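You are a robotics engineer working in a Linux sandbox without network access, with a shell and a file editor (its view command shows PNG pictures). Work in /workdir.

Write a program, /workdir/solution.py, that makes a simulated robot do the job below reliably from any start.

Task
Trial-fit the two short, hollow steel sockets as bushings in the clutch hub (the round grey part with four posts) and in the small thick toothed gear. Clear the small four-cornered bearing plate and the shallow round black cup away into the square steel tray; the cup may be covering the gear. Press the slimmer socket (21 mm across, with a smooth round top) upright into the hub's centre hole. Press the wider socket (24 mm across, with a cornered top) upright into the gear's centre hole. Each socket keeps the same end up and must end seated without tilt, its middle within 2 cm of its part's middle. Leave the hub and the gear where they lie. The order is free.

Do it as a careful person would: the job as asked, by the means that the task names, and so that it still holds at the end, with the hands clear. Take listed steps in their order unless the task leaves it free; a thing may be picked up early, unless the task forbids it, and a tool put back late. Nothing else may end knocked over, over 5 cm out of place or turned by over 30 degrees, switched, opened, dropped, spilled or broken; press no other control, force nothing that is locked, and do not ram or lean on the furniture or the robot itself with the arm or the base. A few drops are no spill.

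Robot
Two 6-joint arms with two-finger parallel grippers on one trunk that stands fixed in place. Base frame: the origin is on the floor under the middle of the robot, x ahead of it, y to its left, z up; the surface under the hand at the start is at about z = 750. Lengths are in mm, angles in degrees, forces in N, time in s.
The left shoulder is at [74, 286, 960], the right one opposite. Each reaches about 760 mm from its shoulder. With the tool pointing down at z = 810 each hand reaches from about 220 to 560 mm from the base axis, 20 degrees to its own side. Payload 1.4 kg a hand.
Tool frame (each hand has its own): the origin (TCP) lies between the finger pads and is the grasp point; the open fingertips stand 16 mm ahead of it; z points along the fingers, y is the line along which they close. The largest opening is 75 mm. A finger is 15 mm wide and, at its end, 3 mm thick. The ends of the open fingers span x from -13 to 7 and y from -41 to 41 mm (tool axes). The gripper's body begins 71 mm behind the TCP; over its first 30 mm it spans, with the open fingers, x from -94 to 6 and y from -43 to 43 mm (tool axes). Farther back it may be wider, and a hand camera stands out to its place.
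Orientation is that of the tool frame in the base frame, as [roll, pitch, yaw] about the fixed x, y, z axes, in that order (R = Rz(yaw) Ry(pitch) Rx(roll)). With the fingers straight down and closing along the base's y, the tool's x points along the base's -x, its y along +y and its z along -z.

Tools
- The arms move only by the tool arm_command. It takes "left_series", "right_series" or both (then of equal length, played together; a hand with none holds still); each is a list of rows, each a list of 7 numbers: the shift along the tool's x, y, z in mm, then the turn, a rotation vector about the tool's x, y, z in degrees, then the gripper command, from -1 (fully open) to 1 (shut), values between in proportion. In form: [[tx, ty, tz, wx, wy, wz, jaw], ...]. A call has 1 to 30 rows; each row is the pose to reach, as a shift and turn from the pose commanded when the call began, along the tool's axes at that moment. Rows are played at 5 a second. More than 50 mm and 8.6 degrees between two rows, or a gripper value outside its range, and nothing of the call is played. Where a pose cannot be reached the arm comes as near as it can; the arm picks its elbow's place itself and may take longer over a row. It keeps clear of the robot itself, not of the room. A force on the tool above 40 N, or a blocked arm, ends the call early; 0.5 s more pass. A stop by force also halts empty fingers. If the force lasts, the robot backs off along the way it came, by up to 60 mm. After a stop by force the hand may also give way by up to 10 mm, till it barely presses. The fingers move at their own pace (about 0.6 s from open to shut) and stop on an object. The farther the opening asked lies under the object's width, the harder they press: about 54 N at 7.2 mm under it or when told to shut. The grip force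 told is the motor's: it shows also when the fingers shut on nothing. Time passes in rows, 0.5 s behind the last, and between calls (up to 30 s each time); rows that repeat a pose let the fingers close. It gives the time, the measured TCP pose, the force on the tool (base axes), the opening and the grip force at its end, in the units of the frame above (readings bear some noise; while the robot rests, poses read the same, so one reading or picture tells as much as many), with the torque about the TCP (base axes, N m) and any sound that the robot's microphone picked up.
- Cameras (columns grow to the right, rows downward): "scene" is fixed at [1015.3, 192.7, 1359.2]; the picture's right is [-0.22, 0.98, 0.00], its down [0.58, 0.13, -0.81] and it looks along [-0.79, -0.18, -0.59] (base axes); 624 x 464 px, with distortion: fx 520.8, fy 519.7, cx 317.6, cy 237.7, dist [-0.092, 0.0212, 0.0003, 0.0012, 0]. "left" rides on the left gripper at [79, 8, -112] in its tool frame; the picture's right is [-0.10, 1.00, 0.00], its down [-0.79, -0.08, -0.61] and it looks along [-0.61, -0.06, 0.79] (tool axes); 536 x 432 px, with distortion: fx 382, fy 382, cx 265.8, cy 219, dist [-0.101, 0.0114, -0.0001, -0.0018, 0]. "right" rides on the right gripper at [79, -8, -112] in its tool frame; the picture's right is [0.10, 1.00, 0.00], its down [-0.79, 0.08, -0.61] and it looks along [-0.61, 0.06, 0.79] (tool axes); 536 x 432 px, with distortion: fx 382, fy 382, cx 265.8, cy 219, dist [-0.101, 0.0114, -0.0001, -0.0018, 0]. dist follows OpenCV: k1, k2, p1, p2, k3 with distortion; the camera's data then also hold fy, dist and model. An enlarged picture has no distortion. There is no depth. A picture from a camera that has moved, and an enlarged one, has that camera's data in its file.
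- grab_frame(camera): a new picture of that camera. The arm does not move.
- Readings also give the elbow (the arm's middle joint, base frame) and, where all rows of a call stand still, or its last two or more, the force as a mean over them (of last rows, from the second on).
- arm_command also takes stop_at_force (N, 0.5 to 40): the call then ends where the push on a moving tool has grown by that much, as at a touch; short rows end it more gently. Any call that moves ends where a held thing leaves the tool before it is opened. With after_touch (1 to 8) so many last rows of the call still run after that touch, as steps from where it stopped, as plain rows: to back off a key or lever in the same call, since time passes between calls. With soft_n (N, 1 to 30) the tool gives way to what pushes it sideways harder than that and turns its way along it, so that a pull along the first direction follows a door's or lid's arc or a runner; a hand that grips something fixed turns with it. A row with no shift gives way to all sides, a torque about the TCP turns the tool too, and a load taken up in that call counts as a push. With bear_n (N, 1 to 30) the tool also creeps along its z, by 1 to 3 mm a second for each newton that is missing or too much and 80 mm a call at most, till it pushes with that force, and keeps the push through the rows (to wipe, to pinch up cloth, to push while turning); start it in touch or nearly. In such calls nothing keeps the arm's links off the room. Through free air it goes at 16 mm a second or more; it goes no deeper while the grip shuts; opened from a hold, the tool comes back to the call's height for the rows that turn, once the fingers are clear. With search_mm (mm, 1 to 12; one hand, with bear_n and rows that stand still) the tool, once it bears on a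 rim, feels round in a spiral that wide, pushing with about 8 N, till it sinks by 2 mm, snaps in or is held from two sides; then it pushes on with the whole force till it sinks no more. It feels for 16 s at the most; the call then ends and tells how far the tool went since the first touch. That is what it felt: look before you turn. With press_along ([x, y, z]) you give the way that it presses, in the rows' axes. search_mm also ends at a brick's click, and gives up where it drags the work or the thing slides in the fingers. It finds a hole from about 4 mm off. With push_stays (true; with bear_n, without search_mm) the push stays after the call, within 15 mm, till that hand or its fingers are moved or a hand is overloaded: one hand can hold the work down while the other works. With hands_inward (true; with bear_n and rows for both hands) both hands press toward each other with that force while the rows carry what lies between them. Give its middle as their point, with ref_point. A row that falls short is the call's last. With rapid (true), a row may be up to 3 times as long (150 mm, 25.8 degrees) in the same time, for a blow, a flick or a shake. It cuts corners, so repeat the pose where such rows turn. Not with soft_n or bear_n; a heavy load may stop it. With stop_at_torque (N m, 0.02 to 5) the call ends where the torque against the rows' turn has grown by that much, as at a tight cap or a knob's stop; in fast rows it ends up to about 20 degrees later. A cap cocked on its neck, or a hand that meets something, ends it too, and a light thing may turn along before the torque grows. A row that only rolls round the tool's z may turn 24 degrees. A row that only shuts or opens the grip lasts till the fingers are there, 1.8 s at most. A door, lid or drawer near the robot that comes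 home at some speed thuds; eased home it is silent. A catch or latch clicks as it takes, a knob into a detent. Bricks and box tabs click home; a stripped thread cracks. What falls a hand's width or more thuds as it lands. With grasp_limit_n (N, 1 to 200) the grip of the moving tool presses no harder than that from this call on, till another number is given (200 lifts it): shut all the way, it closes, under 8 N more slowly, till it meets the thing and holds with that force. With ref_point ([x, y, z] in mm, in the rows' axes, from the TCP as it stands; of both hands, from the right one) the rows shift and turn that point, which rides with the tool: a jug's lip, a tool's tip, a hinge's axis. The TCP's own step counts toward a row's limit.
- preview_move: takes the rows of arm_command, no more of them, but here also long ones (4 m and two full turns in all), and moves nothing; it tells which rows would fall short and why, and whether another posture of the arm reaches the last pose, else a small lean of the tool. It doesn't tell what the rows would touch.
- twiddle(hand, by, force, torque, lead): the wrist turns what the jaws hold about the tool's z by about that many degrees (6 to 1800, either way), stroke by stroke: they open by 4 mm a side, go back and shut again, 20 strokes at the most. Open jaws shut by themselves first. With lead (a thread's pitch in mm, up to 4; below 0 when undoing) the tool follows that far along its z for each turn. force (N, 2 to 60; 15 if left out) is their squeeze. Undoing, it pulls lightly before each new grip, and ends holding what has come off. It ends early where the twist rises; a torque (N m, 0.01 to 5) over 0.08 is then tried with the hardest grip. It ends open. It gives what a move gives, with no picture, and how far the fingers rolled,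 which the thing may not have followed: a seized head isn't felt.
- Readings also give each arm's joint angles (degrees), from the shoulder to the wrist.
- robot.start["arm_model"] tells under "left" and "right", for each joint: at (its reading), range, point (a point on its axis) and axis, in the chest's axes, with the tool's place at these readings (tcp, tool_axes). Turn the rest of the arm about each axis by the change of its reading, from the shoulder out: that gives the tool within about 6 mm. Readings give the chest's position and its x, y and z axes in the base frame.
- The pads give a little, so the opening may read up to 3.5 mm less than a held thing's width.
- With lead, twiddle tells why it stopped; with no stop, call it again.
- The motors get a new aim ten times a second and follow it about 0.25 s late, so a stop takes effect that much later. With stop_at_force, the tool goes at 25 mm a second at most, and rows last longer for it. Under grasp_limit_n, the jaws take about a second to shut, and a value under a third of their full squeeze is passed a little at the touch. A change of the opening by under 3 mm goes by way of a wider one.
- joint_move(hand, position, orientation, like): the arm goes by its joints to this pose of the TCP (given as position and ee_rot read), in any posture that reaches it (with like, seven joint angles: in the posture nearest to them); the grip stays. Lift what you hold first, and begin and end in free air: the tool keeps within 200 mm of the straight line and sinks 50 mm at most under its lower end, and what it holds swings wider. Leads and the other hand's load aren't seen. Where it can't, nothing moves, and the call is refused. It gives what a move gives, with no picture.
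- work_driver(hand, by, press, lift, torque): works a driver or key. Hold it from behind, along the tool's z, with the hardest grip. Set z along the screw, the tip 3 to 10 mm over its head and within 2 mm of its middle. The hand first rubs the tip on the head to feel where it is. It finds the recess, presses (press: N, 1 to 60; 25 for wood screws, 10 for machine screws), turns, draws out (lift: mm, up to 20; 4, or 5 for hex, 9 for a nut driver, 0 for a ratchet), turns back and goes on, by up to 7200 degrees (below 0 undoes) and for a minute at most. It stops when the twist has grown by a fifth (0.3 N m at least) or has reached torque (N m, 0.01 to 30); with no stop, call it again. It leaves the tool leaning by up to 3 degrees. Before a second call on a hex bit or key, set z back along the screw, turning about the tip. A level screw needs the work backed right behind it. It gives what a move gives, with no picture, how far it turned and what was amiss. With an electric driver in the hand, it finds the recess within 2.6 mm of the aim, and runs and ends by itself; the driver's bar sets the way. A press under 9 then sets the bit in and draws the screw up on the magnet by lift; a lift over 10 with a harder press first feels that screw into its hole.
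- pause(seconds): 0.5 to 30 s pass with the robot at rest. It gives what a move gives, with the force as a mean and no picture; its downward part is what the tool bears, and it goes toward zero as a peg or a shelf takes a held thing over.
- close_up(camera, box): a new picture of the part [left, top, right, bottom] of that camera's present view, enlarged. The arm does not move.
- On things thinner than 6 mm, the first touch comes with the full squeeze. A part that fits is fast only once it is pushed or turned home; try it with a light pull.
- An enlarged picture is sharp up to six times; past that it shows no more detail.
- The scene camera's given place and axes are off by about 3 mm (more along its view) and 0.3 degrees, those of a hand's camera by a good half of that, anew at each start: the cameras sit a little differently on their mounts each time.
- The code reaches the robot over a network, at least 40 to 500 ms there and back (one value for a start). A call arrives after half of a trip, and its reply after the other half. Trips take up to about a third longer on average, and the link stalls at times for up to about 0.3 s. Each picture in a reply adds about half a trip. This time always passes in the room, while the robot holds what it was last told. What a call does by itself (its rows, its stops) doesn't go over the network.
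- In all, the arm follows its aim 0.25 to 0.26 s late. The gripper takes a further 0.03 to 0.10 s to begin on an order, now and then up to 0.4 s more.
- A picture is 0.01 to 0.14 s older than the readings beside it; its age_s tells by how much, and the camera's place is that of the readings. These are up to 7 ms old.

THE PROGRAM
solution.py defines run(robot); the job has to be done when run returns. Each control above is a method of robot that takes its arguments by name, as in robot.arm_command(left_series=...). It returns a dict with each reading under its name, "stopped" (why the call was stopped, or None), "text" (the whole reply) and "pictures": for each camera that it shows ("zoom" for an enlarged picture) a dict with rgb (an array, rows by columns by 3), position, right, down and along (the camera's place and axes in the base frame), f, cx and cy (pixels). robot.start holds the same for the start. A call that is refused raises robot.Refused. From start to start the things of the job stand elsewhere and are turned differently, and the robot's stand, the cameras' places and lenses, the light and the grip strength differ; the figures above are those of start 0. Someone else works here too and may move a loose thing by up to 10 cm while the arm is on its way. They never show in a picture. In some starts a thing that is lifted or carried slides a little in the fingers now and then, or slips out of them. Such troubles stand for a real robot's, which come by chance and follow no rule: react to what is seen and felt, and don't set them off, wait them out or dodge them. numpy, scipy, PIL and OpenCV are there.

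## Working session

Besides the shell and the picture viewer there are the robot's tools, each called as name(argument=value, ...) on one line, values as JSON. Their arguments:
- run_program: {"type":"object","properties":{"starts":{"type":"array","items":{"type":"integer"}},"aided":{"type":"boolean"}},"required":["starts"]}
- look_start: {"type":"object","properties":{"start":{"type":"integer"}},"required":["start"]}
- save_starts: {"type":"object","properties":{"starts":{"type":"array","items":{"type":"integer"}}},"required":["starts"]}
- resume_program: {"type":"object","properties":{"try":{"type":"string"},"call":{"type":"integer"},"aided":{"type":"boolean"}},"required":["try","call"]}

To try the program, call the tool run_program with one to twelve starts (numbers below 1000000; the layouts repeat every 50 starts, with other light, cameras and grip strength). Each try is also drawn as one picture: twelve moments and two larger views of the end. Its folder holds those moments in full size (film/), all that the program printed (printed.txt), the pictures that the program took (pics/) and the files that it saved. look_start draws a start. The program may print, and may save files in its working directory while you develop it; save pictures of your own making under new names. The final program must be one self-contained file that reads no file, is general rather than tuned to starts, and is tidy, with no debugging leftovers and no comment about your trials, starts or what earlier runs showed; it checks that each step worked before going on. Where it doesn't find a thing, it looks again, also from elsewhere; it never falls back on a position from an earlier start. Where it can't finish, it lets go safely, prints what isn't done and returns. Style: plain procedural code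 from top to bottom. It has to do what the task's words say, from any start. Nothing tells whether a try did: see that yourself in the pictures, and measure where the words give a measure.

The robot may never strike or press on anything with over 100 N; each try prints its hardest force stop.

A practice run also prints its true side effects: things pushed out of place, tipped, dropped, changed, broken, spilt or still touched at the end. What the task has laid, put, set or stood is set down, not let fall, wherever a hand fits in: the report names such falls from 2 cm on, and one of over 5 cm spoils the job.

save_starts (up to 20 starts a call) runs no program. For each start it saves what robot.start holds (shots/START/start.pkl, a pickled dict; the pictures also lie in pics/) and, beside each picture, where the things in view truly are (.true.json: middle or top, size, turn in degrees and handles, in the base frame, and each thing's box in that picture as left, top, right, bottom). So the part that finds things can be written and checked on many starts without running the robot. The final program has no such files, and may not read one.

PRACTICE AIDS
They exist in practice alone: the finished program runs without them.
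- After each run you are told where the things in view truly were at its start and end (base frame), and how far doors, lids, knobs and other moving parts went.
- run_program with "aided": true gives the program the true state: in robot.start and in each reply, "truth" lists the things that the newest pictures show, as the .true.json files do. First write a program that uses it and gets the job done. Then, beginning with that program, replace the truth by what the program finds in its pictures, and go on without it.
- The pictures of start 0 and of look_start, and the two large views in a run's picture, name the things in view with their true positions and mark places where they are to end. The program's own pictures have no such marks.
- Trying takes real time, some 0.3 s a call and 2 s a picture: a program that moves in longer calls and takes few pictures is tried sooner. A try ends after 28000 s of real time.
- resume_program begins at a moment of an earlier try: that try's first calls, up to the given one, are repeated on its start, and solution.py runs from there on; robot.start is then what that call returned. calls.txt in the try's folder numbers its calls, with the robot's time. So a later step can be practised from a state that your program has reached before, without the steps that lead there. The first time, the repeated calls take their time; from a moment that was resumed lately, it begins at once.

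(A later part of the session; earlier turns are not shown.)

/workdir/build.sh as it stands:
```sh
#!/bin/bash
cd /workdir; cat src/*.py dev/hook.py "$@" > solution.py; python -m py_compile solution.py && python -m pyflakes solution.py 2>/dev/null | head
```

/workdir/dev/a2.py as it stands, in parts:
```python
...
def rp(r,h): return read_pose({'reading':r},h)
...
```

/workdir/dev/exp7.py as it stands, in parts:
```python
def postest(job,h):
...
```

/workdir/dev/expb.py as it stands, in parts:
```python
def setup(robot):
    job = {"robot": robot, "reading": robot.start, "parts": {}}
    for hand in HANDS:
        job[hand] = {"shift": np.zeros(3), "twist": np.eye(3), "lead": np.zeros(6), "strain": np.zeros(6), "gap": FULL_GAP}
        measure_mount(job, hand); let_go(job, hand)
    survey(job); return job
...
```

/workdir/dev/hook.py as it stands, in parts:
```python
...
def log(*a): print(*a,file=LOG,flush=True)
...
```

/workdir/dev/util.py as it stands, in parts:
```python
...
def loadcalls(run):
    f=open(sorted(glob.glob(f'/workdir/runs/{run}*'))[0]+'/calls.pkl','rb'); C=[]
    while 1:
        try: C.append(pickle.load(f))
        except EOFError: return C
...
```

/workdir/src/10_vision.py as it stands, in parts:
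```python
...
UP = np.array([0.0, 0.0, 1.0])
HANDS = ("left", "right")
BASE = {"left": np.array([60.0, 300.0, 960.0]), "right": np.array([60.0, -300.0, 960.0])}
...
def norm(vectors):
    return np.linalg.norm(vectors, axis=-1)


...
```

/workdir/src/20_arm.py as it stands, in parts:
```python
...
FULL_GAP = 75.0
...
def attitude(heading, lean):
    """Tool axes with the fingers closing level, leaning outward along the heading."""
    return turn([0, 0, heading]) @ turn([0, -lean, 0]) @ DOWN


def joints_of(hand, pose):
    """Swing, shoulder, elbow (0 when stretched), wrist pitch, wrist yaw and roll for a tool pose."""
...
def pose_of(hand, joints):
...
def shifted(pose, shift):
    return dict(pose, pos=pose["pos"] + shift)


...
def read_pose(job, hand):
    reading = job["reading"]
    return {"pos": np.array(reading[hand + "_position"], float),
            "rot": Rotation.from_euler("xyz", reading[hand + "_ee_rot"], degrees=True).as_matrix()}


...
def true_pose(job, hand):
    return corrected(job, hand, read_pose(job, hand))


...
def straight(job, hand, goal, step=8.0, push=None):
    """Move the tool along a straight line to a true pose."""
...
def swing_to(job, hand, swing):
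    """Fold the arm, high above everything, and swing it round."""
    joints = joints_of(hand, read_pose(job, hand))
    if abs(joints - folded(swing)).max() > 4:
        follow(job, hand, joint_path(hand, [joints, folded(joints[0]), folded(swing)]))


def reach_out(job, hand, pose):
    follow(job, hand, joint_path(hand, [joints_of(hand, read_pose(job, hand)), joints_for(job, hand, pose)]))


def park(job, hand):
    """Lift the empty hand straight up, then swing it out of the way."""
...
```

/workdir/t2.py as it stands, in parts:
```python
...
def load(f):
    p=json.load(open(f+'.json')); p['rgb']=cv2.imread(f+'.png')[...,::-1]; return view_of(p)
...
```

```bash
cd /workdir && for f in dev/hook.py dev/aided.py dev/expb.py dev/exp7.py dev/util.py dev/base.py; do echo "#### $f"; cat $f; done
```

```text
#### dev/hook.py

# ======== development hooks
import pickle,time,sys
np.set_printoptions(precision=1,suppress=True,linewidth=200)
LOG=open('log.txt','w')
def log(*a): print(*a,file=LOG,flush=True)
NAMES={'clutch lifter plate':'plate','steel soaking tray':'tray','socket21':'slim','socket24':'wide','clutch hub':'hub','oil spinner cup':'cup','primary drive gear':'gear','low round stool':'stool'}
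TR={}; CF=open('calls.pkl','wb')
def rel(n):
    if n not in TR or HOST[n] not in TR: return ''
    return 'true %s yaw %d tilt %d'%(np.subtract(TR[n]['centre'],TR[HOST[n]]['centre']),wrap(TR[n]['yaw']-TR[HOST[n]]['yaw'],45),TR[n]['tilt'])
def note_truth(r):
    for t in r.get('truth') or []:
        n=t['name']
        if n=='socket': n+=str(int(t['size'][0]))
        if n in NAMES:
            n=NAMES[n]; k=lambda t:(t['centre'],t['yaw'],t['tilt'])
            if n not in TR or k(TR[n])!=k(t): log('      TRUE',n,*k(t),t['foot_top_z'])
            TR[n]=t
class Spy:
    def __init__(s,robot): s.r=robot; s.start=robot.start; s.Refused=robot.Refused; s.n=0; s.pic=0; note_truth(s.start)
    def __getattr__(s,name):
        def f(**kw):
            r=getattr(s.r,name)(**kw); s.n+=1
            if r.get('pictures'): s.pic+=1
            if name=='arm_command':
                h='left' if 'left_series' in kw else 'right'; o={k:v for k,v in kw.items() if 'series' not in k}
                ex={k:v for k,v in r.items() if not k.startswith(('left_','right_','chest')) and 'joints allow' not in k and k not in('text','truth','pictures','clock') and v is not None}
                log('    #%d t%.0f'%(s.n,r['clock']),h[0],len(kw[h+'_series']),r[h+'_position'],'F',r[h+'_ft_force'],'gap',r[h+'_finger_gap'],r[h+'_gripper_force'],o or '','EXTRA' if ex else '',ex or '')
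            if name=='arm_command': pickle.dump((s.n,kw,{k:v for k,v in r.items() if k not in('text','truth','pictures')}),CF); CF.flush()
            note_truth(r); r.pop('truth',None)
            return r
        return f
VF=open('views.pkl','wb')
def keep(job,v,tag):
    pickle.dump(dict({k:v[k] for k in('pos','rot','f','c','dist')},pic=job['robot'].pic,tag=tag,truth=dict(TR),sure=v.get('sure'),
        gaps={h:gap_of(job,h) for h in HANDS},held={h:job[h].get('held') for h in HANDS if h in job},
        tools={h:true_pose(job,h) for h in HANDS if h in job},parts={k:dict(p) for k,p in job['parts'].items() if p}),VF); VF.flush()
_look=look
def look(job,hand,*a):
    v=_look(job,hand,*a); p=true_pose(job,hand); keep(job,v,'look '+hand)
    log('    look pic',job['robot'].pic,hand[0],v.get('agreeing'),'tool',p['pos'],Rotation.from_matrix(p['rot']@DOWN).as_euler('ZYX',degrees=True),'shift',job[hand]['shift'],turn_vector(job[hand]['twist']))
    return v
_enlarged=enlarged
def enlarged(job,view,box):
    f=sys._getframe(1); names=[]
    while f and len(names)<4: names.append(f.f_code.co_name); f=f.f_back
    v=_enlarged(job,view,box); keep(job,v,'zoom '+view['camera']+' '+' '.join(names))
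    if 'mosaic' not in names: log('    zoom pic',job['robot'].pic,view['camera'])
    return v
_run=run
def run(robot):
    t=time.time(); robot=Spy(robot)
    try: _run(robot)
    except Exception as e:
        import traceback; log(traceback.format_exc()); print("CRASH",repr(e))
    finally: print('real %.0f s, cpu %.0f, calls %d, pics %d'%(time.time()-t,time.process_time(),robot.n,robot.pic))
#### dev/aided.py
MOST_TRIES=3
def search_sockets(job,view,large,expected):
    P=job['parts']; N=[n for n in('hub','tray','gear','cup','plate') if n in P and n in TR]
    A=np.array([TR[n]['centre'][:2] for n in N]); B=np.array([P[n]['pos'][:2] for n in N])
    M=cv2.estimateAffinePartial2D(A,B,method=cv2.RANSAC,ransacReprojThreshold=4)[0]
    for n in SOCKETS:
        if n in TR and n not in P and TR[n]['tilt']<10:
            p=np.r_[M@np.r_[TR[n]['centre'][:2],1],TR[n]['foot_top_z'][0]]
            z=close_up(job,view,p+14*UP,25); P[n]=best_fit(z,[dict(kind=n,pos=p+[a,b,0],rot=turn([0,0,TR[n]['yaw']])) for a in(-2,0,2) for b in(-2,0,2)]+candidates(z,n,p-9,p+9,3,p[2])); log('  search',n,P[n]['pos'],round(P[n]['score'],2))
#### dev/expb.py
def setup(robot):
    job = {"robot": robot, "reading": robot.start, "parts": {}}
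    for hand in HANDS:
        job[hand] = {"shift": np.zeros(3), "twist": np.eye(3), "lead": np.zeros(6), "strain": np.zeros(6), "gap": FULL_GAP}
        measure_mount(job, hand); let_go(job, hand)
    survey(job); return job
def fetch(job,name):
    plan=approach(job,name); hand,_,lean=plan; pick_up(job,name,*plan)
    _, spot, heading = best_delivery(job, hand, name, lean)
    sighted(job, hand, carry(job, hand, holding_pose(job, hand, spot, heading, lean)), HOST[name])
    return hand,heading,lean
def tp(job,hand,heading,lean,dl,tilt,p):
    frame = turn([0, 0, heading + dl]); foot = mouth_of(job, job[hand]["held"]["kind"]) + frame @ p
    rot = turn(frame @ [0, -tilt, 0]) @ holding_pose(job, hand, foot, heading, lean)["rot"]
    return {"pos": foot - rot @ job[hand]["held"]["pos"], "rot": rot}
def where(job,hand,a):
    s=compose(true_pose(job, hand), job[hand]["held"]); return (s['pos']-mouth_of(job,s['kind']))@turn([0,0,a])
def uncover(job):
    job['parts']['gear']=dict(job['parts']['cup'],kind='gear'); job['parts']['gear']['pos']=np.r_[at_level(job['parts']['cup'],764.9)['pos'][:2],750]
    clear_away(job,'cup')
    for h in HANDS: let_go(job,h)
def head(job,hand): return bearing(true_pose(job, hand)["rot"][:, 1]) - 90
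def retry(job,f,*a):
    for k in range(4):
        try: return f(job,*a)
        except RuntimeError as e:
            log('TROUBLE',e)
            for h in HANDS: let_go(job,h)
            survey(job)
def uncover(job):
    g=dict(job['parts']['cup'],kind='gear'); g['pos']=np.r_[g['pos'][:2],750]
    clear_away(job,'cup'); job['parts']['gear']=g
    for h in HANDS: let_go(job,h)
#### dev/exp7.py
def postest(job,h):
    rng=np.random.default_rng(0); S=np.array([0.2,0.7,0.4,0.25,0.25,0.25]); K=np.array([0.14,0.65,0.22,0.17,0.17,0.2])
    for r,lean in((590,30),(430,12)):
        g=dict(pos=BASE[h]*[1,1,0]+turn([0,0,25])@[r,0,0]+[0,0,860],rot=attitude(25,lean))
        job['reading']=job['robot'].joint_move(hand=h,position=g['pos'].tolist(),orientation=Rotation.from_matrix(g['rot']).as_euler('xyz',degrees=True).tolist()); cmd=g
        for mode in('k2','k5','knock','dith','dith2','loop'):
            E=[]
            for t in range(16):
                q0=joints_of(h,read_pose(job,h)); goal=shifted(g,rng.normal(0,1.8,3)); q=joints_of(h,goal); d=np.clip((q-q0)/0.1,-1,1)
                if mode=='k2': Q=[(q+q0)/2+K*d,q+K*d]
                if mode=='k5': Q=[q0+(q-q0)*s+K*d*s for s in(0.4,0.65,0.83,0.95,1)]
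                if mode=='knock': Q=[q+S*1.3*d,q+S*1.3*d,q+K*d*0.5]
                if mode=='dith': Q=[q+S*a for a in(-2.2,1.9,-1.65,1.45,-1.25,1.1,-0.9,0.7,0)]
                if mode=='dith2': Q=[q+S*a for a in(-3,2.7,-2.4,2.2,-2,1.8,-1.6,1.4,-1.2,1,-0.8,0.5,0)]
                if mode=='loop':
                    B=np.array([0.8,-1.3,-1.3,1.6,-2,2]); Q=[q+B*a+np.sign(B)*K*b for a,b in((0.6,1),(1,1),(1,0),(0.7,-1),(0.42,-1),(0.2,-1),(0.06,-1),(0,-1))]
                P=[pose_of(h,x) for x in Q]; play(job,h,[np.r_[s['pos'],turn_vector(s['rot'])] for s in(relative(cmd,p) for p in P)]); cmd=P[-1]
                E.append((read_pose(job,h)['pos']-goal['pos'])@turn([0,0,25]))
            log('P',r,mode,np.mean(E[1:],0),np.std(E[1:],0))
    park(job,h)
def _run(robot):
    job=setup(robot); postest(job,'right'); retry(job,uncover); T=6; N=18
    for name in SOCKETS:
        hand,h0,lean=retry(job,fetch,name); host=HOST[name]; home=job['parts'][host]['pos']
        c=wrap(TR[name]['yaw']-head(job,hand),90); log('X ==',name,hand,'lean',lean,'corner',round(c,1),'gap',gap_of(job,hand)); c=30*round(c/30)
        for dc,s in ([(0,1),(0,-1),(30,1),(-30,1),(30,-1),(-30,-1),(0,1),(0,-1)] if name=='wide' else [(0,1),(0,-1),(0,1)]):
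            dl=wrap(c+dc-s*25,90); pd=dl-20*s; hd=h0-s*27+np.random.uniform(-10,10)
            P=lambda t,d,z:tp(job,hand,hd,lean,dl,t,turn([0,0,pd-dl])@[d,0,z]); W=lambda:where(job,hand,hd+pd); out=[]
            straight(job,hand,P(T,3.5,7)); v=look(job,hand,(8,)); old=job['parts'][host]['pos']; sighted(job,hand,v,host)
            for k in range(4):
                straight(job,hand,P(T,3.5,-3),2); look(job,hand,(8,))
                if norm(W()[:2]-[3.5,0])<1.3 and W()[2]<0.3: break
            out.append(W()); straight(job,hand,P(T,-1.5,-1),1,push=np.zeros(3)); look(job,hand,(8,)); out.append(W()); Z=[]; y0=wrap(TR[name]['yaw']-TR[host]['yaw'],45)
            for i in range(22):
                straight(job,hand,P(T,0,-0.5),1,push=turn([0,0,hd+pd])@[-0.1*N,0,-N])
                if i<2: look(job,hand,(8,))
                if i==1: out.append(W())
                Z.append(W()[2]); hd+=3*s
                if i>2 and Z[-1]<Z[-3]-1.0: break
            hd-=3*s; look(job,hand,(8,)); out.append(W())
            log('X dc%d s%d mv%.1f k%d yaw %d>%d'%(dc,s,norm(job['parts'][host]['pos']-old),k,y0,wrap(TR[name]['yaw']-TR[host]['yaw'],45)),*out,TR[name]['centre'][2],' '.join('%d'%round(-10*z) for z in Z))
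            if name=='slim' and i<21:
                log('X home',push_home(job,hand,name,lean),TR[name]['centre'][2]); release(job,hand,7); break
            w=W(); straight(job,hand,true_pose(job,hand),push=np.zeros(3)); look(job,hand,(8,)); straight(job,hand,shifted(true_pose(job,hand),(9-w[2])*UP),2)
            job['parts'][host]=shifted(job['parts'][host],turn([0,0,hd+pd])@w*[1,1,0])
            for k in range(6):
                if TR[host]['foot_top_z'][0]>751 or TR[host]['tilt']>1: log('X stuck'); straight(job,hand,P(10*(-1)**k,0,8),2)
        let_go(job,hand)
#### dev/util.py
import pickle,json,time,sys,glob,os
from mont import mont
np.set_printoptions(precision=2,suppress=True,linewidth=200)
NAMES={'clutch lifter plate':'plate','steel soaking tray':'tray','socket21':'slim','socket24':'wide','clutch hub':'hub','oil spinner cup':'cup','primary drive gear':'gear','low round stool':'stool'}
def truth(tr):
    T={}
    for t in tr:
        n=t['name']
        if n=='socket': n+=str(int(t['size'][0]))
        if n in NAMES: T[NAMES[n]]=t
    return T
def loadpic(f):
    f=f.replace('.png',''); p=json.load(open(f+'.json')); p['rgb']=cv2.imread(f+'.png')[...,::-1]; return view_of(p)
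def draw(view,part,size=400,text='',pts=True):
    P,_=outline(view,part); px=project(view,P); c=(px.max(0)+px.min(0))/2; h=(px.max(0)-px.min(0)).max()*0.7+5
    s=size/2/h; M=np.array([[s,0,size/2-c[0]*s],[0,s,size/2-c[1]*s]])
    im=cv2.warpAffine(view['rgb'],M,(size,size),flags=cv2.INTER_CUBIC)
    im=np.ascontiguousarray((255*(im.clip(0,255)/255)**0.7).astype(np.uint8)[...,::-1])
    if pts:
        for p in (px-c)*s+size/2: cv2.circle(im,tuple(np.round(p*8).astype(int)),6,(0,255,0),-1,cv2.LINE_AA,3)
    cv2.putText(im,text,(3,14),0,0.45,(0,255,255),1)
    return im
def loadrun(run):
    run=sorted(glob.glob(f'/workdir/runs/{run}*'))[0]; fs=[f for f in sorted(glob.glob(run+'/pics/*.png'),key=lambda f:int(os.path.basename(f).split('_')[0])) if not os.path.basename(f).startswith('000')]
    f=open(run+'/views.pkl','rb'); V={}
    while 1:
        try: v=pickle.load(f)
        except EOFError: break
        v['file']=fs[v['pic']-1]; V[v['pic']]=v
    return V,fs
def full(v): return dict(v,rgb=cv2.imread(v['file'])[...,::-1].astype(np.float32))
def loadcalls(run):
    f=open(sorted(glob.glob(f'/workdir/runs/{run}*'))[0]+'/calls.pkl','rb'); C=[]
    while 1:
        try: C.append(pickle.load(f))
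        except EOFError: return C
def calibrate(kind,fn,p0,scenes,free=[3,3,0,0,0,5],rounds=3,step=0.1):
    """scenes: list of (views, part). coordinate search on mean edge strength."""
    p=np.array(p0,float)
    def val(p):
        t=0
        for views,part in scenes:
            for v in views:
                _,_,_,ac,pw,_=edge_profiles(v,dict(part,edges=fn(p)),np.zeros(1)); t+=(ac/(pw+0.05**2)).mean()
        return t/sum(len(v) for v,_ in scenes)
    for r in range(rounds):
        scenes[:]=[(v,fitted(v,dict(q,edges=fn(p)),free)) for v,q in scenes]
        for i in range(len(p)):
            c=[p+np.eye(len(p))[i]*d*step for d in range(-8,9)]; p=max(c,key=val)
        print(p,round(val(p),3),np.array([q['score'] for _,q in scenes]))
    return p
def log(*a): pass
#### dev/base.py
import os,sys
os.chdir('/workdir'); sys.path.insert(0,'/workdir')
import glob as _g
for _f in sorted(_g.glob('src/*.py'))+['dev/util.py']: exec(compile(open(_f).read(),_f,'exec'))
```

```bash
cd /workdir && python - <<'E'
s=open('dev/exp7.py').read()
s=s.replace("for mode in('k2','k5','knock','dith','dith2','loop'):","for mode in('k5','loop'):")
s=s.replace("job=setup(robot); postest(job,'right'); retry","job=setup(robot)\n    try: postest(job,'right')\n    except Exception as e: log('P crash',e); park(job,'right')\n    retry")
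open('dev/exp7.py','w').write(s)
E
./build.sh dev/aided.py dev/expb.py dev/exp7.py
```

```text
(no output)
```

run_program(starts=[1,2,4,12], aided=true)

```text
start 1: the program ran to its end; ended at 658 s after 459 calls; force stops 0; side effects: socket is still touched; picture: runs/024_start1/film.png
truly, at the start (base frame, mm): clutch lifter plate middle [650.0, 69.0, 756.0], turned -90.0 degrees; steel soaking tray middle [408.0, 279.0, 770.0], turned -124.0 degrees; socket middle [464.0, 134.0, 764.0], turned 44.0 degrees; clutch hub middle [560.0, 80.0, 766.0], turned -90.0 degrees; oil spinner cup middle [460.0, -60.0, 772.0], turned -90.0 degrees; socket middle [364.0, -118.0, 764.0], turned -124.0 degrees; primary drive gear middle [460.0, -60.0, 757.0], turned -90.0 degrees; wire brush middle [365.0, -420.0, 770.0], turned 88.0 degrees; blue plastic scraper middle [474.0, -394.0, 761.0], turned 85.0 degrees
truly, at the end (base frame, mm): clutch lifter plate middle [650.0, 69.0, 756.0], turned -90.0 degrees; steel soaking tray middle [408.0, 279.0, 770.0], turned -124.0 degrees; socket middle [564.0, 77.0, 782.0], turned 0.0 degrees; clutch hub middle [560.0, 80.0, 766.0], turned -90.0 degrees; oil spinner cup middle [435.0, 259.0, 761.0], turned -73.0 degrees; socket middle [418.0, -173.0, 764.0], turned -131.0 degrees; primary drive gear middle [425.0, -81.0, 757.0], turned -70.0 degrees; used clutch spring middle [708.0, -25.0, 762.0], turned -123.0 degrees; used clutch spring middle [698.0, -41.0, 762.0], turned -123.0 degrees; socket extension bar middle [744.0, 102.0, 763.0], turned -90.0 degrees; used clutch spring middle [688.0, -57.0, 762.0], turned -123.0 degrees; used clutch spring middle [740.0, -27.0, 770.0], turned -90.0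 degrees; short steel bar middle [806.0, 56.0, 755.0], turned -90.0 degrees; black side panel middle [753.0, -99.0, 762.0], turned -90.0 degrees; clutch flange bolt middle [786.0, -79.0, 758.0], turned 56.0 degrees; clutch flange bolt middle [767.0, -116.0, 757.0], turned 75.0 degrees
CRASH RuntimeError('the left arm was stopped: stopped in row 11 (left hand): the arm was blocked; the commanded pose is now the measured one')
real 767 s, cpu 54, calls 459, pics 185

start 2: the program ran to its end; ended at 453 s after 276 calls; force stops 0; side effects: drive gear was pushed out of place; socket is still touched; picture: runs/024_start2/film.png
truly, at the start (base frame, mm): clutch lifter plate middle [533.0, 164.0, 756.0], turned -109.0 degrees; steel soaking tray middle [355.0, 326.0, 770.0], turned 89.0 degrees; socket middle [266.0, 194.0, 764.0], turned 87.0 degrees; clutch hub middle [342.0, 61.0, 766.0], turned 88.0 degrees; oil spinner cup middle [360.0, -60.0, 772.0], turned -90.0 degrees; socket middle [283.0, -181.0, 764.0], turned 68.0 degrees; primary drive gear middle [360.0, -60.0, 757.0], turned -90.0 degrees; low round stool middle [566.0, 403.0, 833.0], turned -90.0 degrees; small nut middle [604.0, 243.0, 752.0], turned -80.0 degrees; used clutch spring middle [588.0, -57.0, 762.0], turned -123.0 degrees; wire brush middle [265.0, -420.0, 770.0], turned 88.0 degrees; used clutch spring middle [598.0, -41.0, 762.0], turned -123.0 degrees; used clutch spring middle [608.0, -25.0, 762.0], turned -123.0 degrees; socket extension bar middle [644.0, 102.0, 763.0], turned -90.0 degrees; used clutch spring middle [640.0, -27.0, 770.0], turned -90.0 degrees; blue plastic scraper middle [374.0, -394.0, 761.0], turned 85.0 degrees
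truly, at the end (base frame, mm): clutch lifter plate middle [533.0, 164.0, 756.0], turned -109.0 degrees; steel soaking tray middle [355.0, 326.0, 770.0], turned 89.0 degrees; socket middle [266.0, 194.0, 764.0], turned 87.0 degrees; clutch hub middle [342.0, 61.0, 766.0], turned 88.0 degrees; oil spinner cup middle [318.0, 327.0, 761.0], turned -34.0 degrees; socket middle [345.0, -77.0, 785.0], turned 81.0 degrees; primary drive gear middle [346.0, -76.0, 773.0], turned -111.0 degrees; used clutch spring middle [588.0, -57.0, 762.0], turned -123.0 degrees; used clutch spring middle [598.0, -41.0, 762.0], turned -123.0 degrees; used clutch spring middle [608.0, -25.0, 762.0], turned -123.0 degrees; used clutch spring middle [640.0, -27.0, 770.0], turned -90.0 degrees; black side panel middle [653.0, -99.0, 762.0], turned -90.0 degrees; wire brush middle [265.0, -420.0, 770.0], turned 88.0 degrees; clutch flange bolt middle [667.0, -116.0, 757.0], turned 75.0 degrees; blue plastic scraper middle [374.0, -394.0, 761.0], turned 85.0 degrees; socket extension bar middle [644.0, 102.0, 763.0], turned -90.0 degrees
CRASH RuntimeError('the gear is not where it was')
real 467 s, cpu 33, calls 276, pics 111

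start 4: the program ran to its end; ended at 369 s after 245 calls; force stops 0; side effects: drive gear was pushed out of place; socket is still touched; picture: runs/024_start4/film.png
truly, at the start (base frame, mm): clutch lifter plate middle [650.0, -31.0, 756.0], turned -90.0 degrees; steel soaking tray middle [424.0, 184.0, 770.0], turned -161.0 degrees; socket middle [472.0, -41.0, 764.0], turned -7.0 degrees; clutch hub middle [560.0, -20.0, 766.0], turned -90.0 degrees; oil spinner cup middle [460.0, -160.0, 772.0], turned -90.0 degrees; socket middle [325.0, -226.0, 764.0], turned -51.0 degrees; primary drive gear middle [460.0, -160.0, 757.0], turned -90.0 degrees; wire brush middle [365.0, -520.0, 770.0], turned 88.0 degrees; used clutch spring middle [688.0, -157.0, 762.0], turned -123.0 degrees
truly, at the end (base frame, mm): clutch lifter plate middle [650.0, -31.0, 756.0], turned -90.0 degrees; steel soaking tray middle [424.0, 184.0, 770.0], turned -161.0 degrees; socket middle [472.0, -41.0, 764.0], turned -7.0 degrees; clutch hub middle [560.0, -20.0, 766.0], turned -90.0 degrees; oil spinner cup middle [389.0, 173.0, 761.0], turned -84.0 degrees; socket middle [437.0, -181.0, 784.0], turned -76.0 degrees; primary drive gear middle [438.0, -182.0, 767.0], turned -168.0 degrees; used clutch spring middle [688.0, -157.0, 762.0], turned -123.0 degrees; used clutch spring middle [698.0, -141.0, 762.0], turned -123.0 degrees; used clutch spring middle [708.0, -125.0, 762.0], turned -123.0 degrees; used clutch spring middle [740.0, -127.0, 770.0], turned -90.0 degrees; black side panel middle [753.0, -199.0, 762.0], turned -90.0 degrees; blue plastic scraper middle [474.0, -494.0, 761.0], turned 85.0 degrees; clutch flange bolt middle [767.0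, -216.0, 757.0], turned 75.0 degrees; socket extension bar middle [744.0, 2.0, 763.0], turned -90.0 degrees; clutch flange bolt middle [783.0, -205.0, 757.0], turned 64.0 degrees
CRASH RuntimeError('the gear is not where it was')
real 405 s, cpu 30, calls 245, pics 89

start 12: the program ran to its end; ended at 361 s after 238 calls; force stops 0; side effects: drive gear was pushed out of place; socket is still touched; picture: runs/024_start12/film.png
truly, at the start (base frame, mm): clutch lifter plate middle [550.0, 19.0, 756.0], turned -90.0 degrees; steel soaking tray middle [325.0, 243.0, 770.0], turned 33.0 degrees; socket middle [289.0, 21.0, 764.0], turned 112.0 degrees; clutch hub middle [395.0, 26.0, 766.0], turned 100.0 degrees; oil spinner cup middle [360.0, -110.0, 772.0], turned -90.0 degrees; socket middle [273.0, -223.0, 764.0], turned 147.0 degrees; primary drive gear middle [360.0, -110.0, 757.0], turned -90.0 degrees; wire brush middle [265.0, -470.0, 770.0], turned 88.0 degrees; used clutch spring middle [588.0, -107.0, 762.0], turned -123.0 degrees; low round stool middle [566.0, 353.0, 833.0], turned -90.0 degrees; used clutch spring middle [598.0, -91.0, 762.0], turned -123.0 degrees; small nut middle [604.0, 193.0, 752.0], turned -80.0 degrees; used clutch spring middle [608.0, -75.0, 762.0], turned -123.0 degrees; blue plastic scraper middle [374.0, -444.0, 761.0], turned 85.0 degrees; used clutch spring middle [640.0, -77.0, 770.0], turned -90.0 degrees; black side panel middle [653.0, -149.0, 762.0], turned -90.0 degrees
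truly, at the end (base frame, mm): clutch lifter plate middle [550.0, 19.0, 756.0], turned -90.0 degrees; steel soaking tray middle [325.0, 243.0, 770.0], turned 33.0 degrees; socket middle [289.0, 21.0, 764.0], turned 112.0 degrees; clutch hub middle [395.0, 26.0, 766.0], turned 100.0 degrees; oil spinner cup middle [342.0, 213.0, 761.0], turned -68.0 degrees; socket middle [346.0, -118.0, 787.0], turned 115.0 degrees; primary drive gear middle [352.0, -120.0, 771.0], turned -126.0 degrees; used clutch spring middle [588.0, -107.0, 762.0], turned -123.0 degrees; used clutch spring middle [598.0, -91.0, 762.0], turned -123.0 degrees; used clutch spring middle [608.0, -75.0, 762.0], turned -123.0 degrees; used clutch spring middle [640.0, -77.0, 770.0], turned -90.0 degrees; black side panel middle [653.0, -149.0, 762.0], turned -90.0 degrees; wire brush middle [265.0, -470.0, 770.0], turned 88.0 degrees; clutch flange bolt middle [667.0, -166.0, 757.0], turned 75.0 degrees; socket extension bar middle [644.0, 52.0, 763.0], turned -90.0 degrees; blue plastic scraper middle [374.0, -444.0, 761.0], turned 85.0 degrees
CRASH RuntimeError('the gear is not where it was')
real 384 s, cpu 26, calls 238, pics 80
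```

```bash
cd /workdir && for s in 1 2 4 12; do echo "== $s"; grep -E '^(X|P|TROUBLE)' runs/024_start$s/log.txt; done
```

```text
== 1
P 590 k5 [-0.5  0.7 -1.7] [0.7 0.7 2.3]
P 590 loop [-0.6  0.5 -1.8] [0.5 0.4 2.2]
P 430 k5 [-0.7  0.1 -1.4] [1.  0.5 0.9]
P 430 loop [-0.3  0.2 -0.4] [0.7 0.5 0.9]
TROUBLE the wide is not where it was
X == wide right lean 12 corner -30.3 gap 20.0
X dc0 s1 mv0.1 k3 yaw -18>-19 [ 5.7 -0.8 -0.4] [ 4.2 -0.5 -0.6] [-2.2 -0.2 -9.9] [ -5.6   1.9 -12.6] 767.0 11 99 109 123
X stuck
X dc0 s-1 mv9.7 k3 yaw 13>2 [ 5.6 -1.9 -0.6] [ 2.2  0.7 -0.8] [ 1.6  0.2 -1.1] [ 0.  -0.6 -1.7] 777.0 10 11 2 6 16
X dc30 s1 mv6.7 k3 yaw -4>-13 [ 2.5  1.2 -0.7] [ 2.7  1.5 -0.7] [ 2.8  1.2 -1. ] [ 2.7  0.2 -1.7] 778.0 9 10 7 10 10 8 9 7 7 7 7 14 22
X dc-30 s1 mv2.7 k3 yaw 5>13 [ 5.8  1.4 -0.8] [ 4.2  1.3 -0.9] [ 2.2 -0.2 -1.4] [-4.6 -2.2 -9.1] 770.0 13 14 13 17 81
X stuck
X dc30 s-1 mv7.4 k3 yaw 8>-15 [ 4.7 -3.   0.7] [ 4.6 -2.9  0.8] [ 3.7 -1.9  0.4] [ 0.4 -0.3 -5.8] 772.0 -5 -4 2 -1 2 5 6 5 58
X stuck
X stuck
X dc-30 s-1 mv3.1 k3 yaw 14>-4 [ 5.3 -0.3  0.8] [ 5.6 -0.4  0.9] [ 5.  -0.3  0.6] [ 1.3 -0.9 -0.8] 777.0 -7 -6 -3 -7 0 -7 11
X dc0 s1 mv1.2 k3 yaw -4>-19 [6.6 0.4 0.6] [6.4 0.6 0.6] [4.5 0.2 0. ] [-4.5  1.4 -4. ] 775.0 -3 0 4 2 6 6 6 10 12 13 38
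X dc0 s-1 mv1.6 k1 yaw 3>-13 [ 3.4  0.2 -0.8] [ 2.9 -0.2 -1. ] [-5.   0.6 -4.9] [-5.1  0.2 -5.2] 775.0 36 49 50 50 53 54 53 52 54 54 57 56 55 56 55 54 54 56 58 55 62 58
X == slim left lean 24 corner -30.2 gap 17.1
== 2
P 590 k5 [-0.5  0.  -1.7] [0.9 0.7 2.6]
P 590 loop [-0.5 -0.2 -0.8] [0.6 0.6 2.1]
P 430 k5 [-0.4 -0.2 -0.9] [0.8 0.4 1.3]
P 430 loop [-0.1 -0.3  0.1] [0.6 0.6 0.6]
TROUBLE the wide is not where it was
X == wide right lean 12 corner -30.6 gap 19.7
X dc0 s1 mv0.1 k0 yaw 22>21 [3.4 0.3 0.2] [3.2 0.3 0.2] [-2.8 -0.1 -8.5] [ -9.1   2.2 -10.4] 768.0 3 85 89 98
X stuck
X stuck
X stuck
X stuck
X stuck
X stuck
X dc0 s-1 mv3.5 k0 yaw -22>8 [4.5 0.2 0.2] [ 4.1 -0.2  0.2] [ 0.8  0.9 -0.3] [-7.4  1.5 -9.4] 769.0 5 3 4 10 6 88
X stuck
X dc30 s1 mv1.8 k3 yaw 4>12 [3.9 2.8 0.2] [4.1 2.8 0.2] [ 3.8  2.  -0. ] [-6.  -3.6 -9.6] 769.0 0 0 0 5 6 6 1 6 8 10 7 14 16 16 16 17 92
== 4
P 590 k5 [-0.8 -0.1 -2.1] [1.4 0.8 3.6]
P 590 loop [-1.   0.1 -2. ] [0.9 0.6 2.2]
P 430 k5 [-1.1  0.2 -1.3] [0.9 0.5 0.6]
P 430 loop [0.2 0.2 0.4] [0.7 0.6 0.9]
X == wide right lean 12 corner 28.8 gap 20.1
X dc0 s1 mv0.3 k3 yaw -20>-4 [4.8 3.5 0.1] [ 4.8  0.8 -0.4] [ 2.4 -0.2 -0.9] [ -4.   -2.6 -10.5] 768.0 7 9 6 7 10 90
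X stuck
X dc0 s-1 mv6.0 k3 yaw -10>-15 [ 5.3 -1.3 -0.5] [ 5.2 -1.2 -0.5] [ 2.7 -0.7 -0.9] [ -7.3  -0.4 -10.1] 769.0 8 9 8 8 8 87
X stuck
X stuck
X stuck
X stuck
X stuck
X stuck
X dc30 s1 mv4.6 k3 yaw -5>0 [ 4.4  1.2 -2.5] [-1.4 -1.4 -2.9] [-9.6 -3.9 -8.5] [-13.7  -2.9 -12.1] 767.0 62 85 108 122
X stuck
X stuck
X stuck
X stuck
X stuck
X stuck
== 12
P 590 k5 [-0.5  0.2 -1.2] [0.8 0.7 2.7]
P 590 loop [-0.7  0.5 -1.3] [0.9 0.5 2.8]
P 430 k5 [-0.9 -0.1 -1.3] [0.9 0.5 0.9]
P 430 loop [-0.5  0.2 -0.3] [0.7 0.5 0.9]
X == wide right lean 3 corner 30.0 gap 20.0
X dc0 s1 mv0.1 k0 yaw -16>-5 [ 3.2 -0.3 -0.5] [ 3.1  0.1 -0.5] [ 1.5  0.3 -1.2] [ 0.4 -0.4 -6.4] 770.0 9 12 13 13 29
X stuck
X stuck
X stuck
X stuck
X dc0 s-1 mv5.4 k3 yaw 1>-11 [ 3.5 -1.3  0.6] [ 3.6 -1.4  0.6] [ 1.6 -1.4 -0.4] [-3.3 -1.1 -2.7] 776.0 -4 4 3 1 15
X dc30 s1 mv5.4 k0 yaw -4>20 [3.4 0.9 0.2] [2.9 0.6 0.2] [-4.3  0.9 -3.3] [-7.6 10.  -6.3] 773.0 18 33 37 35 35 34 34 37 38 42 44 48 50 53 57 58 61 61 63 63 66 66
X stuck
X stuck
X stuck
X stuck
X stuck
X stuck
```

```bash
cd /workdir && for s in 1 2; do echo "== $s"; grep -B8 -A1 '^TROUBLE' runs/024_start$s/log.txt | cut -c1-170; done; echo; tail -32 runs/024_start1/log.txt | cut -c1-200
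```

```text
== 1
      TRUE wide [391.0, -147.0, 764.0] -129.0 0 [750.0, 778.0]
    look pic 44 r 303 tool [ 359.  -134.4  851.1] [ 56.  -10.5   0.3] shift [ -2.3 -15.3   0.7] [1.5 1.7 1.5]
  plan wide (np.float64(0.08739387396671446), ('right', np.float64(56.2), 12))
    #139 t235 r 6 [360.2, -114.3, 813.2] F [0.2, -0.8, 2.3] gap 42.0 0.0   
      TRUE wide [414.0, -170.0, 764.0] -130.0 0 [750.0, 778.0]
    look pic 45 r 216 tool [ 358.4 -129.6  813.2] [ 56.4 -12.1   0.4] shift [ -1.8 -15.3   0. ] [1.5 1.6 1.4]
    zoom pic 46 right
  sighted wide [ 355.4 -132.3  750. ] [-5.9 -4.6  0. ] 0.12 yaw 23.7
TROUBLE the wide is not where it was
    #142 t237 r 5 [359.0, -115.2, 837.6] F [1.6, 0.5, -2.5] gap 42.0 0.1   
== 2
    look pic 46 l 419 tool [ 284.3 -172.   846. ] [-52.2 -16.9   0.7] shift [ 0.4  1.4 -5.3] [-1.1  0.4  0.3]
  plan wide (np.float64(0.049490758866171256), ('left', np.float64(-51.8), 18))
    #143 t264 l 5 [281.1, -179.1, 822.0] F [3.1, -3.7, 2.0] gap 41.8 0.0   
    look pic 47 l 278 tool [ 284.4 -175.7  815.7] [-51.3 -18.    0. ] shift [ 3.3  3.4 -6.3] [-1.1  0.4  0. ]
    #145 t266 l 2 [278.5, -180.7, 821.5] F [-2.1, 3.5, 0.4] gap 41.8 0.0   
    look pic 48 l 287 tool [ 281.7 -177.3  815.6] [-51.6 -18.    0. ] shift [ 3.2  3.4 -5.9] [-1.2  0.5  0. ]
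    zoom pic 49 left
  sighted wide [ 279.8 -187.2  750. ] [-3.8 -6.2  0. ] 0.1 yaw 27.8
TROUBLE the wide is not where it was
    #148 t269 l 5 [277.1, -177.6, 836.3] F [-2.0, 6.3, -1.7] gap 41.8 0.1   

    #449 t646 l 5 [558.9, 83.3, 799.8] F [-6.8, 3.1, 2.3] gap 17.1 54.9   
      TRUE slim [563.0, 77.0, 782.0] 0.0 6 [767.0, 797.0]
    look pic 181 l 144 tool [556.6  75.2 801.1] [-61.9 -29.2   4.2] shift [-2.3 -8.1  1.3] [-0.7 -0.4  1.4]
    #451 t648 l 3 [558.6, 82.7, 799.6] F [-3.6, 0.9, 2.2] gap 17.1 55.8   
    look pic 182 l 150 tool [556.6  75.2 801.1] [-61.9 -29.2   4.2] shift [-2.  -7.5  1.5] [-0.6 -0.5  1.3]
    #453 t650 l 3 [558.5, 82.5, 799.3] F [-9.6, 3.1, 3.9] gap 17.1 56.1   
    look pic 183 l 148 tool [556.8  75.2 801.1] [-61.8 -29.1   4.1] shift [-1.7 -7.3  1.8] [-0.7 -0.6  1.2]
    #455 t651 l 3 [558.3, 82.3, 800.0] F [8.2, -2.3, 2.0] gap 17.1 55.8   
      TRUE slim [563.0, 77.0, 782.0] 0.0 7 [766.0, 797.0]
    look pic 184 l 151 tool [556.5  75.3 801. ] [-61.8 -29.5   4.4] shift [-1.8 -7.   1. ] [-0.6 -0.5  1.2]
    #457 t654 l 9 [556.2, 85.9, 799.7] F [6.1, -3.2, 0.5] gap 17.1 55.7   
      TRUE slim [560.0, 79.0, 782.0] -1.0 7 [766.0, 797.0]
    look pic 185 l 148 tool [553.7  76.9 800.8] [-62.5 -29.6   4.9] shift [-2.5 -9.   1.1] [-0.5 -0.6  1.4]
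    #459 t658 l 11 [559.4, 83.3, 799.6] F [0.5, -0.2, 1.6] gap 17.1 56.5  EXTRA {'stopped': 'stopped in row 11 (left hand): the arm was blocked; the commanded pose is now the measured one', 'stops so 
      TRUE slim [564.0, 77.0, 782.0] 0.0 7 [766.0, 798.0]
Traceback (most recent call last):
  File "solution.py", line 1146, in run
    try: _run(robot)
         ~~~~^^^^^^^
  File "solution.py", line 1229, in _run
    straight(job,hand,P(T,0,-0.5),1,push=turn([0,0,hd+pd])@[-0.1*N,0,-N])
    ~~~~~~~~^^^^^^^^^^^^^^^^^^^^^^^^^^^^^^^^^^^^^^^^^^^^^^^^^^^^^^^^^^^^^
  File "solution.py", line 569, in straight
    follow(job, hand, path, push)
    ~~~~~~^^^^^^^^^^^^^^^^^^^^^^^
  File "solution.py", line 554, in follow
    play(job, hand, rows)
    ~~~~^^^^^^^^^^^^^^^^^
  File "solution.py", line 522, in play
    raise RuntimeError(f"the {hand} arm was stopped: {job['reading']['stopped']}")
RuntimeError: the left arm was stopped: stopped in row 11 (left hand): the arm was blocked; the commanded pose is now the measured one
```

```bash
cd /workdir && cat dev/a2.py; grep -l "arm was blocked" runs/*/log.txt; cat > /tmp/b.py <<'E'
exec(open('/workdir/dev/base.py').read())
C=loadcalls('024_start1')
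n,kw,r=C[-1]
print(np.array(kw['left_series'])); print({k:v for k,v in r.items()})
E
python /tmp/b.py
```

```text
exec(open('/workdir/dev/base.py').read())
def rp(r,h): return read_pose({'reading':r},h)
def track(run,h):
    s=int(run.split('start')[1]); st=pickle.load(open(f'shots/{s}/start.pkl','rb')); cmd=rp(st,h); prev=joints_of(h,cmd); R=[]
    for n,kw,r in loadcalls(run):
        if h+'_series' not in kw: continue
        row=np.array(kw[h+'_series'][-1]); cmd=compose(cmd,dict(pos=row[:3],rot=turn(row[3:6])))
        if r['stopped']: break
        q=joints_of(h,rp(r,h)); R.append((n,q,q-prev,joints_of(h,cmd)-q,r)); prev=q
    return R
if __name__=='__main__':
  for run,h in(('021_start2','left'),('021_start8','left'),('022_start1','left'),('022_start4','right'),('022_start12','left'),('022_start14','right'),('020_start0','right')):
    R=track(run,h); D=np.array([r[2] for r in R]); L=np.array([r[3] for r in R]); free=np.array([abs(r[4][h+'_ft_force'][2])<6 for r in R]); free[60:]=False
    up=np.array([np.median(L[(D[:,j]>0.15)&free,j]) for j in range(6)]); dn=np.array([np.median(L[(D[:,j]<-0.15)&free,j]) for j in range(6)])
    print(run,h,len(R),'slack',(up-dn)/2,'bias',(up+dn)/2)
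  for n,q,d,l,r in track('022_start1','left')[0:16]: print(n,q.round(0),d,l)
runs/021_start8/log.txt
runs/024_start1/log.txt
[[  6.51  -0.9    5.9    0.18   0.83  -0.4    1.  ]
 [ 17.87  -5.92  11.08   1.17   2.76  -1.12   1.  ]
 [ 29.21 -11.08  15.85   2.17   4.69  -1.83   1.  ]
 [ 40.53 -16.29  20.21   3.16   6.62  -2.45   1.  ]
 [ 51.8  -21.62  24.18   4.16   8.56  -3.05   1.  ]
 [ 63.02 -27.05  27.74   5.16  10.49  -3.64   1.  ]
 [ 74.17 -32.58  30.9    6.17  12.43  -4.23   1.  ]
 [ 84.23 -37.76  32.83   7.08  14.25  -4.76   1.  ]
 [ 94.13 -42.96  34.38   8.    16.06  -5.28   1.  ]
 [103.93 -48.21  35.6    8.92  17.87  -5.8    1.  ]
 [113.61 -53.49  36.5    9.84  19.69  -6.3    1.  ]]
{'stopped': 'stopped in row 11 (left hand): the arm was blocked; the commanded pose is now the measured one', 'clock': 657.9, 'left_position': [559.4, 83.3, 799.6], 'left_ee_rot': [176.5, 29.8, 119.4], 'left_ft_force': [0.5, -0.2, 1.6], 'left_wrist_torque': [-0.13, -0.05, -0.01], 'left_finger_gap': 17.1, 'left_gripper_force': 56.5, 'left_joint angles': [21.3, 53.8, 0.0, 69.4, 30.8, 74.5, -34.8], 'left_elbow': [277.0, 214.9, 1115.9], 'right_position': [133.4, -570.7, 1015.8], 'right_ee_rot': [180.0, 3.7, 105.2], 'right_ft_force': [0.8, -0.2, 0.2], 'right_wrist_torque': [0.0, -0.05, 0.01], 'right_finger_gap': 75.1, 'right_gripper_force': 0.1, 'right_joint angles': [-74.8, 8.6, 0.0, 86.7, 81.0, 90.0, 0.0], 'right_elbow': [76.0, -357.0, 1221.0], "left joints allow a turn about the tool's z of": [80.0, -160.0], 'chest position': [-0.1, -0.0, 960.1], 'chest axes': [[1.0, 0.0, 0.0001], [0.0, 1.0, 0.0], [-0.0001, 0.0, 1.0]], 'stops so far': 1, 'stopped in row 11 (left hand)': 'the arm was blocked; the commanded pose is now the measured one'}
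```

```bash
cd /workdir && cat > /tmp/b.py <<'E'
__name__='x'
exec(open('/workdir/dev/a2.py').read())
for d in sorted(glob.glob('runs/*/calls.pkl')):
    run=d.split('/')[1]
    for h in HANDS:
        try:
            s=int(run.split('start')[1]); st=pickle.load(open(f'shots/{s}/start.pkl','rb')); cmd=rp(st,h); M=[]
            f=open(d,'rb'); C=[]
            while 1:
                try: C.append(pickle.load(f))
                except EOFError: break
            for n,kw,r in C:
                if h+'_series' not in kw: continue
                row=np.array(kw[h+'_series'][-1]); F=np.array(r[h+'_ft_force'])
                if abs(F[2])>15 or r['stopped']: M.append((F[2],n,norm(row[:3]).round(),norm(row[3:6]).round(),norm((rp(r,h)['pos']-BASE[h])[:2]).round(),r[h+'_ee_rot'][1],r['stopped']))
            if M: print(run,h,max(M,key=lambda m:abs(m[0])),'| longest',max(M,key=lambda m:m[2]))
        except Exception as e: print(run,e)
E
python /tmp/b.py | sed 's/np.float64//g' | cut -c1-260
```

```text
012_start0 right ((16.1), 62, (4.0), (0.0), (302.0), -4.5, None) | longest ((15.7), 20, (6.0), (1.0), (304.0), -4.1, None)
013_start0 right ((16.1), 84, (21.0), (0.0), (375.0), -4.4, None) | longest ((15.4), 22, (23.0), (0.0), (376.0), -4.5, None)
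015_start0 right ((21.1), 30, (27.0), (1.0), (378.0), -4.1, None) | longest ((21.1), 30, (27.0), (1.0), (378.0), -4.1, None)
020_start0 right ((27.5), 261, (94.0), (9.0), (437.0), -2.9, None) | longest ((27.5), 261, (94.0), (9.0), (437.0), -2.9, None)
021_start2 left ((21.9), 759, (22.0), (3.0), (234.0), 6.3, None) | longest ((16.4), 693, (67.0), (19.0), (359.0), 13.2, None)
021_start8 left ((4.0), 350, (146.0), (31.0), (587.0), 41.3, 'stopped in row 13 (left hand): the arm was blocked; the commanded pose is now the measured one') | longest ((4.0), 350, (146.0), (31.0), (587.0), 41.3, 'stopped in row 13 (left hand): the arm was bl
022_start1 left ((0.3), 55, (108.0), (7.0), (448.0), 22.9, 'stopped in row 5 (left hand): the held thing left the tool; the commanded pose is now the measured one') | longest ((0.3), 55, (108.0), (7.0), (448.0), 22.9, 'stopped in row 5 (left hand): the held th
024_start1 left ((1.6), 459, (131.0), (23.0), (544.0), 29.8, 'stopped in row 11 (left hand): the arm was blocked; the commanded pose is now the measured one') | longest ((1.6), 459, (131.0), (23.0), (544.0), 29.8, 'stopped in row 11 (left hand): the arm was bl
024_start1 right ((24.7), 366, (1.0), (3.0), (420.0), 15.8, None) | longest ((19.3), 196, (98.0), (18.0), (458.0), 16.3, None)
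024_start12 right ((24.9), 186, (4.0), (3.0), (345.0), 7.7, None) | longest ((24.4), 184, (61.0), (12.0), (347.0), 8.7, None)
024_start2 right ((22.9), 253, (2.0), (4.0), (364.0), 18.9, None) | longest ((17.2), 202, (84.0), (16.0), (378.0), 18.2, None)
024_start4 right ((18.7), 174, (2.0), (3.0), (415.0), 20.6, None) | longest ((18.1), 196, (93.0), (18.0), (412.0), 20.2, None)
```

```bash
cd /workdir && cat > dev/exp8.py <<'E'
def _run(robot):
    job = {"robot": robot, "reading": robot.start, "parts": {}}
    for hand in HANDS: job[hand] = {"shift": np.zeros(3), "twist": np.eye(3), "lead": np.zeros(6), "strain": np.zeros(6), "gap": FULL_GAP}
    h='right'; park(job,'left'); job[h]['gap']=0
    g=dict(pos=np.array([620,-230,768.]),rot=attitude(7,27))
    for inc in(4,8):
      swing_to(job,h,7); reach_out(job,h,shifted(g,50*UP)); straight(job,h,shifted(g,-22*UP),3); g2=true_pose(job,h); straight(job,h,g2,push=np.zeros(3))
      try:
        for N in range(inc,37,inc):
            straight(job,h,g2,push=-N*UP); q=joints_of(h,read_pose(job,h)); c=pose_of(h,q+job[h]['lead']+job[h]['strain'])
            log('X',N,job['reading'][h+'_ft_force'],true_pose(job,h)['pos']-g2['pos'],c['pos']-g2['pos'],job[h]['strain'])
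        straight(job,h,g2,push=np.zeros(3))
      except Exception as e: log('X',e)
      straight(job,h,shifted(g,50*UP))
E
./build.sh dev/aided.py dev/exp8.py
```

```text
(no output)
```

run_program(starts=[1], aided=true)

```text
start 1: the program ran to its end; ended at 53 s after 20 calls; force stops 0; side effects: none; picture: runs/025_start1/film.png
truly, at the start (base frame, mm): clutch lifter plate middle [650.0, 69.0, 756.0], turned -90.0 degrees; steel soaking tray middle [408.0, 279.0, 770.0], turned -124.0 degrees; socket middle [464.0, 134.0, 764.0], turned 44.0 degrees; clutch hub middle [560.0, 80.0, 766.0], turned -90.0 degrees; oil spinner cup middle [460.0, -60.0, 772.0], turned -90.0 degrees; socket middle [364.0, -118.0, 764.0], turned -124.0 degrees; primary drive gear middle [460.0, -60.0, 757.0], turned -90.0 degrees; wire brush middle [365.0, -420.0, 770.0], turned 88.0 degrees; blue plastic scraper middle [474.0, -394.0, 761.0], turned 85.0 degrees
truly, at the end (base frame, mm): clutch lifter plate middle [650.0, 69.0, 756.0], turned -90.0 degrees; steel soaking tray middle [408.0, 279.0, 770.0], turned -124.0 degrees; socket middle [464.0, 134.0, 764.0], turned 44.0 degrees; clutch hub middle [560.0, 80.0, 766.0], turned -90.0 degrees; oil spinner cup middle [460.0, -60.0, 772.0], turned -90.0 degrees; socket middle [364.0, -118.0, 764.0], turned -124.0 degrees; primary drive gear middle [460.0, -60.0, 757.0], turned -90.0 degrees; black side panel middle [753.0, -99.0, 762.0], turned -90.0 degrees; used clutch spring middle [688.0, -57.0, 762.0], turned -123.0 degrees; clutch flange bolt middle [767.0, -116.0, 757.0], turned 75.0 degrees; used clutch spring middle [698.0, -41.0, 762.0], turned -123.0 degrees; clutch flange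 bolt middle [783.0, -105.0, 757.0], turned 64.0 degrees; clutch flange bolt middle [786.0, -93.0, 757.0], turned 61.0 degrees; small washer middle [783.0, -375.0, 751.0], turned -90.0 degrees; used clutch spring middle [708.0, -25.0, 762.0], turned -123.0 degrees; blue plastic scraper middle [474.0, -394.0, 761.0], turned 85.0 degrees
real 31 s, cpu 0, calls 20, pics 0
```

```bash
cd /workdir && grep '^X' runs/025_start1/log.txt
```

```text
X 4 [1.9, 0.0, 14.6] [-0.2 -0.1 -0.9] [-20.7  -2.1 -27.5] [ 0.   1.6  0.9  1.8 -0.  -0. ]
X 8 [-3.6, -0.2, 15.8] [-0.7 -0.5 -1.5] [-35.2  -5.2 -37.4] [ 0.   3.2  1.8  3.7 -0.  -0. ]
X 12 [-8.1, -0.8, 18.4] [-1.1 -1.3 -3. ] [-55.   -7.  -56.3] [ 0.   4.8  2.7  5.5 -0.1 -0. ]
X 16 [-0.3, -1.1, 22.8] [-1.7 -0.2 -3.9] [-75.7  -7.9 -73.7] [ 0.   6.4  3.7  7.3 -0.1 -0. ]
X 20 [0.2, 0.0, 26.2] [-3.8 -2.1 -7. ] [-96.5 -12.4 -89.5] [ 0.   8.   4.6  9.1 -0.1 -0. ]
X the right arm was stopped: stopped in row 3 (right hand): the arm was blocked (hand on something outside); the commanded pose is now the measured one
X 8 [-7.9, -0.5, 16.7] [-1.2  0.5 -1.9] [-40.2  -6.1 -48. ] [ 0.   3.2  1.8  3.7 -0.1 -0. ]
X 16 [-0.4, 0.0, 22.3] [-2.3 -0.1 -3.4] [-75.6 -10.5 -73.6] [ 0.   6.4  3.7  7.3 -0.2 -0. ]
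X the right arm was stopped: stopped in row 5 (right hand): the arm was blocked (hand on something outside); the commanded pose is now the measured one
```

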